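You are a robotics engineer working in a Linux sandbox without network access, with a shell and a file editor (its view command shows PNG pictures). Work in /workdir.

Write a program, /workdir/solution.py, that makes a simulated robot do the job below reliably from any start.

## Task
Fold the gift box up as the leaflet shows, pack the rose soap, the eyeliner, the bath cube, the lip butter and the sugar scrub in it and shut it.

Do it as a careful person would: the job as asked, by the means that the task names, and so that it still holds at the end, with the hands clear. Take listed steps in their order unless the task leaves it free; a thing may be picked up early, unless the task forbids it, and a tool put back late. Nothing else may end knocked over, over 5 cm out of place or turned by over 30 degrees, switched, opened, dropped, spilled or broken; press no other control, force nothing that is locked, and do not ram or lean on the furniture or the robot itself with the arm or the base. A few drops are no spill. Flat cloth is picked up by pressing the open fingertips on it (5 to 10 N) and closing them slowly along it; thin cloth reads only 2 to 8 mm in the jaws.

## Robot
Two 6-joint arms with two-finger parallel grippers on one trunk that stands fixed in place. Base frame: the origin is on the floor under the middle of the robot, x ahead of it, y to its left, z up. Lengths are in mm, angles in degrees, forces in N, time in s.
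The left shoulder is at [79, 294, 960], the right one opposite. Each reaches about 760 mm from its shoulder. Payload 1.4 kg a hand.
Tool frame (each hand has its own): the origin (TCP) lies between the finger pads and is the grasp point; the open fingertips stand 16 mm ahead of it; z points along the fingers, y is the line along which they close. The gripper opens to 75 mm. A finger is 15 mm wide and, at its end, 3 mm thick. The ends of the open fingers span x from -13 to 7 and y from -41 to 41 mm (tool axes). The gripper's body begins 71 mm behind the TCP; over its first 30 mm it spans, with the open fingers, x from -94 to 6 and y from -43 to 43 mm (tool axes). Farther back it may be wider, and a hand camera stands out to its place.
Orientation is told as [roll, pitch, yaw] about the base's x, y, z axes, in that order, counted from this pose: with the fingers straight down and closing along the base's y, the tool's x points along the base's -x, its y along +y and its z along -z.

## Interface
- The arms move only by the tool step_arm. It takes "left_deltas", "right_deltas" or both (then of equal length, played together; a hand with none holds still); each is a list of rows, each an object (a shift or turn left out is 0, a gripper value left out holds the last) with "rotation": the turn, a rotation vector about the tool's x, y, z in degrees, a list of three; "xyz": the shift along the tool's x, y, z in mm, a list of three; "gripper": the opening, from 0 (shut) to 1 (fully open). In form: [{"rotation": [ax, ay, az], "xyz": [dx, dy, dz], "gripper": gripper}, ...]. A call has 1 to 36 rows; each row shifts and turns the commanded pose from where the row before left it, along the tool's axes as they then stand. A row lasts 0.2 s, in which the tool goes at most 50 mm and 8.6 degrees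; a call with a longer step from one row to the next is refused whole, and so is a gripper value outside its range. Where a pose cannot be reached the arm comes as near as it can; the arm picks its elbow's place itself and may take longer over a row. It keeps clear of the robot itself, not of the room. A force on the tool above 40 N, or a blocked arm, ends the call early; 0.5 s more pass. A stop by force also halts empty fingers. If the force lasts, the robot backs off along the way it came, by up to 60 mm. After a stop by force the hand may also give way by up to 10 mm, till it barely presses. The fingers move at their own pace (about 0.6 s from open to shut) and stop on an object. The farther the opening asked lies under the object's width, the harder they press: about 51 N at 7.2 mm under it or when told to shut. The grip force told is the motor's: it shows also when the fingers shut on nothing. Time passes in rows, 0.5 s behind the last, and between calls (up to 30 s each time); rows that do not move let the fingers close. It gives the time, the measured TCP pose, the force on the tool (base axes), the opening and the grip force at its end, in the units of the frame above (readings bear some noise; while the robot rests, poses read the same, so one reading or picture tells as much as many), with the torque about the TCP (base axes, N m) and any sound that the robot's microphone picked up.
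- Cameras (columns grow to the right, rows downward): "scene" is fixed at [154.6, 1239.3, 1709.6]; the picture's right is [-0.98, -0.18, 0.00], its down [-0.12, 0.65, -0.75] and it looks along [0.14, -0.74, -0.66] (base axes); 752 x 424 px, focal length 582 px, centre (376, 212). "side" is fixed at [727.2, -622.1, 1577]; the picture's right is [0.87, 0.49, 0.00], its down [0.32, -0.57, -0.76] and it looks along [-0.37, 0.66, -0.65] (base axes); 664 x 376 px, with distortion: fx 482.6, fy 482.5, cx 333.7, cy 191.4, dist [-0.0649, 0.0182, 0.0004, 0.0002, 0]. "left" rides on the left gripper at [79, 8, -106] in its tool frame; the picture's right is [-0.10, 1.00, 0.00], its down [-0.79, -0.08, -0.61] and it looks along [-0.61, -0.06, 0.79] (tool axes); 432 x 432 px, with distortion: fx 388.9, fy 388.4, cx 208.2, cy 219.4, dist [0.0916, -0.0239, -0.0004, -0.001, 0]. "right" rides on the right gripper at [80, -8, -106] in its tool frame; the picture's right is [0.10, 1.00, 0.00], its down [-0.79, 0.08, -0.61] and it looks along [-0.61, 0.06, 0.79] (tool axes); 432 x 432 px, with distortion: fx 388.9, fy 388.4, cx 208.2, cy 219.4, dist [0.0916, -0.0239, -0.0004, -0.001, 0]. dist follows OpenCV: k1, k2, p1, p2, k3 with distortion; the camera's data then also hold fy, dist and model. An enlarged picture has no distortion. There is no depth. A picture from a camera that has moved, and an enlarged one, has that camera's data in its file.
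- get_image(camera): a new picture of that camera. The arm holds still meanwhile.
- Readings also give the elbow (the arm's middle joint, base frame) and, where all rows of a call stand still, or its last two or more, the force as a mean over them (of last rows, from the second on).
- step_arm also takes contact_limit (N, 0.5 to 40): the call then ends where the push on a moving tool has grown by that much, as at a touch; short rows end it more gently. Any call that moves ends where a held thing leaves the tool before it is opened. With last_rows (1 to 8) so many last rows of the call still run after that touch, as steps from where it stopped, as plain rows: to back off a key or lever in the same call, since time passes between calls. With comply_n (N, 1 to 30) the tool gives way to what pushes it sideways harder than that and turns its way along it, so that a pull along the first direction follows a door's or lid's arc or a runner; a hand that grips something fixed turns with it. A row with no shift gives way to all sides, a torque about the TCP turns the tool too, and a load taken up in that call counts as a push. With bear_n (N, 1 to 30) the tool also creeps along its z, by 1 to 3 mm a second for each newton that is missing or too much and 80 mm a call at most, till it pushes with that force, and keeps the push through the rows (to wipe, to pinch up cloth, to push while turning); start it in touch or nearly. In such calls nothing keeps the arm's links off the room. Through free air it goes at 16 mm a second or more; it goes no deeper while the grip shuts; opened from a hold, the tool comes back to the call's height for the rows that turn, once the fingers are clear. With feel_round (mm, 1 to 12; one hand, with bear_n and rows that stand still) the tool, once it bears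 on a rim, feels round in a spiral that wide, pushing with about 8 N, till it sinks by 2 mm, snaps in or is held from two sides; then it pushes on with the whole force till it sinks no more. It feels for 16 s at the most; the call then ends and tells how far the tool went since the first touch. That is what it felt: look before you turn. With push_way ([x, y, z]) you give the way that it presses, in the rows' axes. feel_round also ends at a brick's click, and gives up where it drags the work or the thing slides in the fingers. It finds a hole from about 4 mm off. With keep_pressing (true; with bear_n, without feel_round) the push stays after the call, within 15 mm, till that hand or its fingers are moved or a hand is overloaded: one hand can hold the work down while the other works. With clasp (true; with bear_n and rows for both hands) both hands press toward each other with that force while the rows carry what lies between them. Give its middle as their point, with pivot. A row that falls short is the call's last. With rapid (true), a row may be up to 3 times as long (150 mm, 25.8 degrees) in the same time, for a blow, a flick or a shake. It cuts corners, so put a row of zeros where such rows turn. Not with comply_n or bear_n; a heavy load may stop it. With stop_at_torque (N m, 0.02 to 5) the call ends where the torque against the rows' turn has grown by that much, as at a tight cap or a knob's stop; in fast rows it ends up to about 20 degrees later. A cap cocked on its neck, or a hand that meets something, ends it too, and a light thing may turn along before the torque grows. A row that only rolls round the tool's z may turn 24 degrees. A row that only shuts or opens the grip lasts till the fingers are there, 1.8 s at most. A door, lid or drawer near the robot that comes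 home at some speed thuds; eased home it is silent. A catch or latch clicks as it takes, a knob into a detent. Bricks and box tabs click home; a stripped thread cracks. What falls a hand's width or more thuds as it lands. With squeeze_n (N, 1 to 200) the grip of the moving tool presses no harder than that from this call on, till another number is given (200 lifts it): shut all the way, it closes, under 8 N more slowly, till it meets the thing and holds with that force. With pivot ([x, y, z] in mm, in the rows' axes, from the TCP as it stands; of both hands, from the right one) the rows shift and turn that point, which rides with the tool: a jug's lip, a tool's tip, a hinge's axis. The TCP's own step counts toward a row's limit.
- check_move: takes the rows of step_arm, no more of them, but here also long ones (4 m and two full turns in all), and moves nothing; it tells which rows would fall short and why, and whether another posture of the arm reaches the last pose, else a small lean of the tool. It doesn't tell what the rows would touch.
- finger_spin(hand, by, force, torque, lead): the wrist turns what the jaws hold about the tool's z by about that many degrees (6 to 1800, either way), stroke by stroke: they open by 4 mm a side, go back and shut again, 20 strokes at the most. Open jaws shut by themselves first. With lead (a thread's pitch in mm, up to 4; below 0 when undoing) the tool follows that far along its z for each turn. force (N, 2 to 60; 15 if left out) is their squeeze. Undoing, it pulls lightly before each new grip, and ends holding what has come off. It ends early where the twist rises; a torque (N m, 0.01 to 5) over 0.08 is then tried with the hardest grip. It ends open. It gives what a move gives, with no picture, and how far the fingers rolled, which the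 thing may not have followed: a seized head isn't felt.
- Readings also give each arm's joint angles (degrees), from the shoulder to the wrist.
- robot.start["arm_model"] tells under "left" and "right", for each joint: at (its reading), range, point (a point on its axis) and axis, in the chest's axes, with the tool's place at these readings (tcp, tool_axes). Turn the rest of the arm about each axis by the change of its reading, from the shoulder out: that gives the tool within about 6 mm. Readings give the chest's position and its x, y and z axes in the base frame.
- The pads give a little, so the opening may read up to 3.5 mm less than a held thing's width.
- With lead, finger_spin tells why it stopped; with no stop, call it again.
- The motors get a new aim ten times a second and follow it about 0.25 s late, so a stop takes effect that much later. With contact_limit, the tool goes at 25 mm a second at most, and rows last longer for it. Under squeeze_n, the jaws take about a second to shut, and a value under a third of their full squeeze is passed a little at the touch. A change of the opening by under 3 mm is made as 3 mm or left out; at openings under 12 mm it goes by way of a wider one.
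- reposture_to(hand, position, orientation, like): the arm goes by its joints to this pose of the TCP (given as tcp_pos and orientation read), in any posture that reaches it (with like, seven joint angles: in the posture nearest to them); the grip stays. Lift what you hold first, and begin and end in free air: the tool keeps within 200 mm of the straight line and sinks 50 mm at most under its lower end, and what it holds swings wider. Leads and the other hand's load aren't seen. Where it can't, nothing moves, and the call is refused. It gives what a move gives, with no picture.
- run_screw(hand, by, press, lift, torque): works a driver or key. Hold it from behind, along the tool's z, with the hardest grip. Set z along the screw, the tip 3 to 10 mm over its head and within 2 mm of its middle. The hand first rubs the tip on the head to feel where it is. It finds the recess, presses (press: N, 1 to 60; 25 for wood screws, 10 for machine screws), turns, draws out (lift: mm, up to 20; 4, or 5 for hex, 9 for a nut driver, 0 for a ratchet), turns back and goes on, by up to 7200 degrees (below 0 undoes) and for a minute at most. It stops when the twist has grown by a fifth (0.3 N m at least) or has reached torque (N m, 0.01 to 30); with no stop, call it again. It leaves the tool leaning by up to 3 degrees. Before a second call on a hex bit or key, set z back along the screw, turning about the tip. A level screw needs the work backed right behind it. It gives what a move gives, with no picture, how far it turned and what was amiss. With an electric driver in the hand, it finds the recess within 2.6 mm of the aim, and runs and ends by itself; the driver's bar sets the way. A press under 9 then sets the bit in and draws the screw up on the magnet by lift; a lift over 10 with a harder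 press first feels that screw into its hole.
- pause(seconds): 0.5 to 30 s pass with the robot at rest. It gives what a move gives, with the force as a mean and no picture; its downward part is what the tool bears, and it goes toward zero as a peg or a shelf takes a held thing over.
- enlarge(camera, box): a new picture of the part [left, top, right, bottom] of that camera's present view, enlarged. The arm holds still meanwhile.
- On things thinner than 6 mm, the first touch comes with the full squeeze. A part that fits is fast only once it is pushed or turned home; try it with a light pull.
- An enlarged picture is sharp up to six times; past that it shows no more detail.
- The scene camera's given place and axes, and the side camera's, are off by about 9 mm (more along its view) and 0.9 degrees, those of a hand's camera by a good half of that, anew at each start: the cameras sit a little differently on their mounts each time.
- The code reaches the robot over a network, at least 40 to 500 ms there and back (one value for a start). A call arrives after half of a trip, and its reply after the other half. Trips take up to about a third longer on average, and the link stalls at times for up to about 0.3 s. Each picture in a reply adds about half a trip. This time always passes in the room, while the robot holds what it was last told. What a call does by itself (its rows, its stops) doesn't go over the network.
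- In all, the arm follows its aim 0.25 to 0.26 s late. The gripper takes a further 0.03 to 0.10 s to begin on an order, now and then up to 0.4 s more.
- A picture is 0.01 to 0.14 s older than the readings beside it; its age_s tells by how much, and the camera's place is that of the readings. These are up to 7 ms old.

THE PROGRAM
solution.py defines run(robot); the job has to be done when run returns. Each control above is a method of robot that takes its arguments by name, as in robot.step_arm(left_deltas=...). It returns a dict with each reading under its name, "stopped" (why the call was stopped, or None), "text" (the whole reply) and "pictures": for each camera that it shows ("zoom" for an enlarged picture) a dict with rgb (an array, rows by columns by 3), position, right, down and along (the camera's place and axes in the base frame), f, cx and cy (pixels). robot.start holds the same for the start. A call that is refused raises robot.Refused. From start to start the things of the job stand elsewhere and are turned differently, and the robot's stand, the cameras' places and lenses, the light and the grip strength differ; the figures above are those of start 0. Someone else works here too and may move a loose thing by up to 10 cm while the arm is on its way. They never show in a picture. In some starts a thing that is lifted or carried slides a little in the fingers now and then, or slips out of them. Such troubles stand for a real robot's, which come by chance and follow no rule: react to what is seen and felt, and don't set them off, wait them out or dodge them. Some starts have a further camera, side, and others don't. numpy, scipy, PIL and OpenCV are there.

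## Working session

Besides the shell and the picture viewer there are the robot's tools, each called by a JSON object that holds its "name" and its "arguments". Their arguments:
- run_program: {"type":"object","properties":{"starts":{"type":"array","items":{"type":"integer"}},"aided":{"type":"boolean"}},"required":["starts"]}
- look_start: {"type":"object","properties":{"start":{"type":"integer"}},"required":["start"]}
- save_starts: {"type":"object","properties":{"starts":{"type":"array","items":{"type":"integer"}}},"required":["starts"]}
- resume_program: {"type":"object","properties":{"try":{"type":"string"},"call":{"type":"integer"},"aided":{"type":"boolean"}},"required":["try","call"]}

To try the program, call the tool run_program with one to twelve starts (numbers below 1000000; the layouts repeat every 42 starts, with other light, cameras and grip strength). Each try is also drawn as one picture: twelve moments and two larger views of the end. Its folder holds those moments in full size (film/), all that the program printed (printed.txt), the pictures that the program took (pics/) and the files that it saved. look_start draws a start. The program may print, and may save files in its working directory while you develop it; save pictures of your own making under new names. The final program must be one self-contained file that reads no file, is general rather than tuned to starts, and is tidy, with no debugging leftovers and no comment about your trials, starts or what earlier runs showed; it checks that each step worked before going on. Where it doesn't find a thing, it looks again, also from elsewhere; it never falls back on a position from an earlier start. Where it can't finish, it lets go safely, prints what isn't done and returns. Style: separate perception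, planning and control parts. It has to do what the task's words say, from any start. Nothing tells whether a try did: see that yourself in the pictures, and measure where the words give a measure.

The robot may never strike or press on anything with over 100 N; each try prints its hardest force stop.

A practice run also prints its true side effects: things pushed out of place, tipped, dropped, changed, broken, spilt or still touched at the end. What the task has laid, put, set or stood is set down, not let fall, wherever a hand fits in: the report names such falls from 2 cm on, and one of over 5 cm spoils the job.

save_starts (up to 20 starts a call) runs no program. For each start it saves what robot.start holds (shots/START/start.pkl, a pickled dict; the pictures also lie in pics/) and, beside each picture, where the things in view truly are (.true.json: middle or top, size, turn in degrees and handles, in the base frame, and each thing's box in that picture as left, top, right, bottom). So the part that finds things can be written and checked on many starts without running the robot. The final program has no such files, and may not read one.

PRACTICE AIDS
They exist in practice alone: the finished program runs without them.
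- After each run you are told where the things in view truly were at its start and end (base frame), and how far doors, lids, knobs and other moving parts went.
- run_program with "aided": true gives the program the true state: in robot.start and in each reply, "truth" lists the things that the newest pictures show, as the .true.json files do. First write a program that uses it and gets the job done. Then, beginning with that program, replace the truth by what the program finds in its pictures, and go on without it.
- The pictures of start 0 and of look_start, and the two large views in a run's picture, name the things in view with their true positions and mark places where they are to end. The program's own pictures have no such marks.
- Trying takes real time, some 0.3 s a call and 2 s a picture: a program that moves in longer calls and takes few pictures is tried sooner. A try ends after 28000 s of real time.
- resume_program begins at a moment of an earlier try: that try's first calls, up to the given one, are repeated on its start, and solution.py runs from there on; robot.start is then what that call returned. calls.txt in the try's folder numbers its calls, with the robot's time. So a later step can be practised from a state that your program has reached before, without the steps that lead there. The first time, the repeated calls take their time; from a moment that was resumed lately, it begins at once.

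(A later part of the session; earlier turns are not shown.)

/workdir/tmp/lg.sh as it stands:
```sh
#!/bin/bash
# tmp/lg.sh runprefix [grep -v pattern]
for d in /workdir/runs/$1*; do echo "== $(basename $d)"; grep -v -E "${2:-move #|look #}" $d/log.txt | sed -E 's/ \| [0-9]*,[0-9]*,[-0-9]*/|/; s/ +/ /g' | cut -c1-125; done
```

```bash
cd /workdir; bash tmp/lg.sh 034 "move #|look #|touch #|let_go|hold #|w7[45].[0-9]/75| ear #" | sed -E 's/ (inn=(1|2)[0-9]|lbe=[0-9]+|rbe=[0-9]+)//g' | cut -c1-120
```

```text
== 034_start4
MARK calibrated 22 t54 408,129,10 
drag [404.6 130.4 10. ] l at [ 0 40 3] z [ 0. 0. -1.] x [-0.5 -0.9 0. ]
dragged [-0.2 7.2 3.8]
Pry inner ang 0 in 2 top 50 lean 15 flip -1 K 1.0 to 50
 insist #39 t86 l [ 9.4 -155.7 27.2] tilt49.4 F [-3 -2 18] w46.1/42 g13| inn=48 top=4
MARK inner 41 t90 403,126,10
Pry left side ang -0 in 2 top 35 lean 0 flip -1 K 1.9 to 35
 insist #46 t106 l [-105.9 -39.5 22.4] tilt35.4 F [-2 -2 19] w49.5/37 g10| ls=37
Pry left side ang 12 in 2 top 35 lean 0 flip -1 K 1.9 to 47
 insist #55 t121 l [-104.2 -38.4 22.6] tilt35.5 F [-2 -1 19] w48.6/36 g10| ls=50
Pry left side ang 21 in 2 top 35 lean 0 flip -1 K 1.9 to 56
 STOP 62 stopped in row 3 (left hand): the force on the tool passed its limit at 40 N (the readings []
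 insist #62 t131 l [-108.8 -40.2 4. ] tilt-2.6 F [ 2 -2 6] w53.6/54 g0| ls=21
Pry left side ang 21 in 2 top 35 lean 0 flip -1 K 1.9 to 56
 insist #71 t146 l [-102.4 -40.1 22.1] tilt35.3 F [-2 -2 20] w46.1/34 g9| ls=60
drag [390.3 123.2 8.7] l at [ 0 40 3] z [ 0. 0. -1.] x [0.5 0.9 0. ]
dragged [-3.9 5.6 3.4]
Pry left side ang 27 in 2 top 40 lean 0 flip -1 K 2.3 to 67
 insist #90 t175 l [-101.7 1.1 24.4] tilt40.5 F [ 2 -5 22] w43.5/31 g15| ls=70
Sweep left side ang 35 in 24 top 35 lean 0 flip -1 K 2.1 to 127
 insist #100 t192 l [-71.7 3. 13.7] tilt36.2 F [-3 -1 19] w15.1/13 g0| ls=122
MARK left side 103 t204 394,114,8 ls=74
Pry right side ang 0 in 2 top 50 lean 0 flip 1 K 1.0 to 50
 insist #111 t223 l [92.3 -5.4 22. ] tilt48.2 F [ 5 2 14] w38.4/37 g0| ls=74 rs=12
drag [382. 111.9 7.1] l at [ 0 39 3] z [ 0. 0. -1.] x [-0.9 0.5 0. ]
dragged [-6.7 2.8 1.7]
Pry right side ang 11 in 2 top 50 lean 0 flip 1 K 1.0 to 61
 insist #129 t256 l [95.6 -6.3 27.1] tilt49.9 F [ 4 2 15] w46.9/36 g9| ls=74 rs=65
Pry right side ang 29 in 2 top 50 lean 0 flip 1 K 1.0 to 79
 insist #139 t273 l [90.7 -3.3 18.8] tilt48.7 F [ 3 4 17] w30.4/30 g0| ls=73 rs=102
Sweep right side ang 49 in 34 top 45 lean 0 flip 1 K 1.1 to 140
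 insist #149 t291 l [60.7 -3.5 15.4] tilt45.0 F [ 4 4 15] w16.5/15 g7| ls=73 rbe=-5 rfe=-5 rs=139
MARK right side 152 t303 388,108,6 ls=73 rs=84
ear left back ear 0.4s r at [ 0 -120 3] z [ 0. 0. -1.] x [-1. 0.1 0. ] l at [-128 105 5] z [ 0.1 -0.2 -1. ] x [-0. -1. 0
 peak #165 t333 l [-61.1 52.7 15.9] tilt0.7 F [1 1 0] w0.0/0 g45| ls=71 rs=84
MARK left back ear 168 t337 388,108,6 ls=71
ear right back ear 0.4s r at [ 0 -120 3] z [ 0. 0. -1.] x [-0.8 0.6 0. ] l at [115 114 9] z [ 0. 0. -1.] x [-0.3 -0.9 0.
 peak #177 t355 l [59.7 53.5 20.5] tilt1.0 F [-2 1 1] w0.0/0 g45| rs=77
MARK right back ear 180 t359 388,108,6 rs=77
ear right front ear 0.5s l at [ 0 170 3] z [ 0. 0. -1.] x [-0.6 -0.8 0. ] r at [ 123 -113 7] z [ 0.1 0.2 -1. ] x [-0.4 0
 peak #189 t377 r [ 58. -53.4 17.9] tilt0.5 F [-4 -3 1] w0.0/0 g42| rfe=148 rs=78
MARK right front ear 192 t381 388,108,6 rfe=83 rs=77
ear left front ear 0.6s l at [ 0 170 3] z [ 0. 0. -1.] x [-0.6 -0.8 0. ] r at [-123 -115 7] z [-0. 0.1 -1. ] x [ 0.9 -0.
 peak #202 t405 r [-51.6 -59.7 25.4] tilt-0.0 F [-1 -2 1] w0.0/0 g42| lfe=143 ls=72 rfe=83
MARK left front ear 205 t409 388,108,6 lfe=80 rfe=83
roll 0.4s l at [ 0 41 6] z [-0. -0.5 -0.9] x [-0.1 -0.9 0.5] r at [ 0 -204 6] z [-0. 0.7 -0.7] x [-1. 0. 0.] 0.0
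 begun #215 t430 r [ 0.1 -204.1 6.6] tilt-44.8 F [-2 0 1] w0.0/0 g42| lfe=80 ls=72 rs=77
 insist #216 t432 r [ -1.7 -189.1 5.9] tilt-45.0 F [ 1 -2 -1] w0.0/0 g42| lfe=80 ls=72 rs=77
 insist #217 t434 r [ -1.9 -170.6 25. ] tilt-47.3 F [ 0 -4 0] w0.0/0 g42| fro=6 inn=34 lfe=80 ls=72 rs=77 top=7
 insist #218 t435 r [ -1.9 -138.1 29.9] tilt-48.4 F [ 0 -6 2] w0.0/0 g42| fro=32 lfe=80 ls=72 rfe=83 top
 insist #219 t437 r [ -2.6 -110.3 33.2] tilt-44.8 F [-2 -4 0] w0.0/0 g42| fro=57 lfe=80 ls=72 rfe=83
 insist #220 t438 r [ -3.9 -89.7 36.6] tilt-39.9 F [ 2 -4 -2] w0.0/0 g42| fro=90 lfe=92 ls=71 rfe=90
 settled #222 t440 r [ -1.5 -90.1 38.1] tilt-39.9 F [ 0 -3 0] w0.0/0 g42| fro=90 lfe=92 ls=71 rfe=91
 insist #224 t442 r [ 6.3 -140.2 34.3] tilt-49.0 F [0 1 2] w0.0/0 g42| fro=48 lfe=80 ls=71 rfe=83
 insist #225 t444 r [ 5.9 -176.1 37. ] tilt-55.1 F [-2 0 1] w0.0/0 g42| fro=48 ls=71 rfe=83 rs=77
 insist #226 t446 r [ 4.6 -162. 56.9] tilt-55.4 F [ 1 0 -2] w50.0/50 g0| fro=48 ls=71 rfe=83 rs=77
 insist #227 t447 r [ 3.2 -118.7 62.5] tilt-56.5 F [ 1 -1 0] w50.0/50 g0| fro=74 lfe=83 ls=71 rfe=85 top
 insist #229 t449 r [ 1.8 -74. 65.9] tilt56.5 F [-1 -3 2] w50.0/50 g0| fro=94 inn=33 lfe=100 ls=71 rfe=106 top=
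 settled #232 t452 r [ 1.6 -75.2 63.3] tilt56.3 F [1 0 2] w50.2/50 g0| fro=93 inn=36 lfe=99 ls=71 rfe=105 top=8
 insist #234 t454 r [ 0.4 -70.4 59. ] tilt-38.0 F [ 0 -5 4] w50.0/50 g0| fro=96 inn=47 lfe=111 ls=71 rfe=126 to
 settled #234 t454 r [ 0.4 -70.4 59. ] tilt-38.0 F [ 0 -5 4] w50.0/50 g0| fro=96 inn=47 lfe=111 ls=71 rfe=126 t
 insist #236 t456 r [ 1.1 -71.7 62.9] tilt-20.5 F [ 4 -8 14] w50.0/50 g0| fro=98 inn=48 lfe=116 ls=72 rfe=133 t
 settled #240 t460 r [ -2.1 -67.4 54.1] tilt-20.2 F [ 4 -13 22] w49.6/50 g0| fro=98 inn=49 lfe=123 ls=75 rfe=12
 insist #242 t463 r [ -5.1 -67.9 53. ] tilt-5.4 F [ 4 -10 33] w45.1/46 g0| fro=98 inn=50 lfe=125 ls=76 rfe=128 
 STOP 243 stopped in row 1 (right hand): the force on the tool passed its limit at 41 N (the reading []
 STOP 244 stopped in row 1 (right hand): the force on the tool passed its limit at 49 N (the reading []
 STOP 245 stopped in row 1 (right hand): the force on the tool passed its limit at 47 N (the reading []
 STOP 246 stopped in row 1 (right hand): the force on the tool passed its limit at 42 N (the reading []
 settled #246 t468 r [-22.2 -64.7 61.8] tilt-7.6 F [ 3 0 11] w45.4/45 g0| fro=96 inn=51 lfe=119 rfe=124 rs=77 t
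 insist #248 t470 r [-26.5 -60.4 57.4] tilt-4.1 F [ 0 -3 32] w34.2/34 g3| fro=96 inn=55 lfe=121 rfe=125 rs=77 t
 STOP 250 stopped in row 4 (right hand): the force on the tool passed its limit at 48 N (the reading []
 insist #250 t472 r [-27.6 -63.9 62.9] tilt-4.9 F [-2 -1 12] w18.0/18 g0| fro=94 inn=47 lfe=115 rfe=114 rs=78 t
 insist #251 t476 r [-28.9 -67.9 115.5] tilt-2.9 F [-3 -3 -1] w40.0/40 g0| fro=56 inn=30 ls=74 rfe=83 rs=79 top
MARK roll 253 t478 375,124,0 fro=56 inn=30 lfe=80 ls=74 rfe=83 rs=76 top=16
== 034_start41
MARK calibrated 22 t46 411,112,10 
Pry inner ang -0 in 2 top 50 lean 15 flip -1 K 1.0 to 50
 insist #31 t67 l [ 7. -155.5 25.7] tilt50.2 F [ 1 -5 15] w46.0/42 g12| inn=45 top=7
MARK inner 33 t71 409,121,10
Pry left side ang 0 in 2 top 40 lean 0 flip -1 K 2.3 to 40
 insist #39 t87 l [-102.5 2.7 23.5] tilt40.6 F [-2 -2 19] w48.8/37 g14| ls=42
Pry left side ang 15 in 2 top 40 lean 0 flip -1 K 2.3 to 55
 insist #48 t105 l [-102.9 1.2 22.9] tilt40.7 F [-2 -2 17] w47.5/35 g13| ls=59
Pry left side ang 26 in 2 top 40 lean 0 flip -1 K 2.3 to 66
 insist #56 t122 l [-99.5 1.6 21.2] tilt40.0 F [ 0 -3 20] w43.0/32 g12| ls=71
Sweep left side ang 35 in 24 top 40 lean 0 flip -1 K 2.1 to 132
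 insist #64 t136 l [-69. 4.7 11.8] tilt41.5 F [ 0 -2 17] w11.5/12 g4| ls=132
MARK left side 67 t148 406,121,10 ls=78
Pry right side ang 0 in 2 top 50 lean 0 flip -1 K 1.1 to 50
 insist #73 t167 l [90.5 -4.5 18.9] tilt48.6 F [ 3 0 13] w37.2/37 g0| ls=77 rs=11
Pry right side ang 11 in 2 top 50 lean 0 flip -1 K 1.1 to 61
 insist #80 t184 l [93.3 -3.5 24.1] tilt50.5 F [ 5 0 14] w46.8/36 g13| ls=77 rs=65
Pry right side ang 29 in 2 top 50 lean 0 flip -1 K 1.2 to 79
 insist #89 t200 l [84.2 -0.6 15.4] tilt48.8 F [ 5 -2 12] w30.5/30 g0| ls=77 rs=104
Sweep right side ang 50 in 34 top 45 lean 0 flip 1 K 1.1 to 140
 insist #98 t219 l [60.3 -5.8 10.7] tilt45.6 F [ 3 4 19] w16.5/15 g8| ls=77 rbe=-7 rfe=-7 rs=140
MARK right side 101 t231 403,121,9 ls=77 rs=83
ear left back ear 0.4s r at [ 0 -120 3] z [ 0. 0. -1.] x [-0.9 -0.3 0. ] l at [-124 107 6] z [ 0.1 -0. -1. ] x [-0. -1. 
 peak #112 t258 l [-61.6 53.3 19.2] tilt0.9 F [1 1 0] w0.0/0 g34| ls=77 rs=83
MARK left back ear 115 t262 403,121,9 ls=76
ear right back ear 0.4s r at [ 0 -120 3] z [ 0. 0. -1.] x [-0.8 0.6 0. ] l at [107 118 10] z [-0.3 -0. -1. ] x [-0.3 -0.
 peak #127 t282 l [62.4 50.3 19.2] tilt0.5 F [-2 1 1] w0.0/0 g34| rs=77
MARK right back ear 130 t286 403,121,9 rs=77
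ear right front ear 0.4s l at [ 0 170 3] z [ 0. 0. -1.] x [-0.6 -0.8 0. ] r at [ 130 -112 8] z [ 0.4 0.2 -0.9] x [-0.8 -
 peak #140 t305 r [ 56.1 -57.3 20.6] tilt0.4 F [-1 -3 1] w0.0/0 g39| rfe=150 rs=80
MARK right front ear 143 t308 403,121,9 rfe=84
ear left front ear 0.6s l at [ 0 169 3] z [ 0. 0. -1.] x [-0.9 -0.4 0. ] r at [-129 -107 4] z [ 0.3 0. -1. ] x [-0.3 0.9
 peak #153 t328 r [-57.5 -52.1 19.2] tilt0.6 F [1 1 0] w0.0/0 g39| lfe=146 ls=78
MARK left front ear 156 t332 403,121,9 lfe=82 rfe=84
roll 0.5s l at [-27 42 6] z [ 0.2 -0.4 -0.9] x [-0.3 0.8 -0.5] r at [ 0 -205 5] z [ 0. 0.7 -0.7] x [-1. -0. -0.] 0.0
 begun #164 t350 r [ 2.5 -207.8 5.9] tilt-45.1 F [-2 -1 1] w0.0/0 g39| lfe=82 ls=76 rs=78
 insist #165 t352 r [ 3.2 -190.6 3. ] tilt-45.3 F [1 0 0] w0.0/0 g38| ls=76 rfe=84 rs=78
 insist #166 t353 r [ 2.7 -174.2 24. ] tilt-48.0 F [ 2 -2 -1] w0.0/0 g39| fro=5 lfe=82 ls=76 rfe=84 top=
 insist #167 t355 r [ 2.2 -139.1 28. ] tilt-48.7 F [ 4 -5 0] w0.0/0 g38| fro=29 lfe=82 ls=76 rfe=84 top=
 insist #168 t356 r [ 1.9 -111.2 31.9] tilt-45.6 F [-1 -4 1] w0.0/0 g39| fro=54 lfe=82 ls=76 rfe=84 top=
 insist #169 t358 r [ 2.1 -91. 34.4] tilt-40.6 F [-4 -4 0] w0.0/0 g39| fro=86 lfe=88 ls=75 rfe=88 top=3
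 settled #170 t359 r [ -0. -90.7 37.6] tilt-39.8 F [ 3 -1 -2] w0.0/0 g39| fro=86 lfe=88 ls=75 rfe=89 top
 insist #172 t361 r [ 3.1 -139.3 35.5] tilt-49.2 F [0 0 1] w0.0/0 g38| fro=43 lfe=82 ls=75 rfe=84 top=3
 insist #173 t362 r [ 1.4 -172.1 38.5] tilt-55.1 F [-4 0 2] w0.0/0 g38| fro=43 lfe=82 ls=75 rfe=84 top=3
 insist #174 t364 r [ 2.1 -161.4 58. ] tilt-55.3 F [ 1 -1 -1] w49.8/50 g0| fro=44 lfe=82 ls=75 rfe=84 to
 insist #175 t365 r [ 0.2 -117.8 62. ] tilt-56.3 F [ 2 -1 0] w49.8/50 g0| fro=72 lfe=84 ls=75 rfe=85 top
 insist #177 t367 r [ 0.6 -74.5 66.2] tilt56.3 F [-3 -4 2] w49.5/50 g0| fro=92 inn=30 lfe=99 ls=75 rfe=102 top=
 settled #179 t369 r [ 0.9 -75.5 64.8] tilt56.4 F [-2 -2 2] w49.8/50 g0| fro=92 inn=31 lfe=97 ls=75 rfe=100 top
 insist #181 t370 r [ 0.5 -70.5 61.2] tilt-38.8 F [ 4 -2 3] w49.8/50 g0| fro=95 inn=42 lfe=109 ls=75 rfe=119 to
 settled #182 t371 r [ 0.6 -68.6 59.3] tilt-37.9 F [-4 -4 3] w49.8/50 g0| fro=95 inn=44 lfe=109 ls=74 rfe=120 t
 insist #184 t373 r [ 0.4 -68.9 60.4] tilt-20.1 F [-2 -8 9] w49.5/50 g0| fro=96 inn=49 lfe=112 ls=74 rfe=127 to
 settled #188 t377 r [ -0.9 -66. 52.8] tilt-20.2 F [ 3 -7 14] w49.5/50 g0| fro=96 inn=53 lfe=116 ls=76 rfe=123 
 insist #190 t379 r [ -1.5 -66.8 56.1] tilt-6.2 F [ 2 -8 28] w46.0/46 g0| fro=96 inn=55 lfe=118 ls=77 rfe=122 t
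 settled #194 t382 r [ -3.5 -66.7 48.9] tilt-5.7 F [ 2 -9 30] w46.0/46 g0| fro=95 inn=58 lfe=120 ls=79 rfe=124 
 STOP 196 stopped in row 4 (right hand): the force on the tool passed its limit at 42 N (the reading []
 insist #196 t384 r [ -0.4 -60. 57. ] tilt-4.7 F [ 2 -1 15] w34.8/35 g3| fro=95 inn=60 lfe=119 ls=79 rfe=120 to
 insist #197 t386 r [-13. -65.9 113.5] tilt-3.8 F [-1 0 -2] w39.8/40 g0| fro=55 inn=33 lfe=82 ls=78 rfe=84 top=
MARK roll 199 t388 404,121,10 fro=55 inn=33 lfe=82 ls=78 rfe=84 rs=79 top=13
```

```bash
cd /workdir; ls; wc -l src/* dev2/*
```

```text
dev
dev2
pics
runs
shots
solution.py
src
start0
tmp
  200 src/a_geometry.py
  169 src/b_robot.py
  190 src/c_box.py
  198 src/d_views.py
  194 src/e_belief.py
  155 src/g_paths.py
  185 src/h_folds.py
  133 src/i_pairs.py
  157 src/k_hands.py
   89 src/m_job.py
   57 dev2/common.py
  102 dev2/harness.py
    9 dev2/mk.py
   21 dev2/x1.py
    5 dev2/x2.py
   31 dev2/x3.py
   10 dev2/x4.py
 1905 total
```

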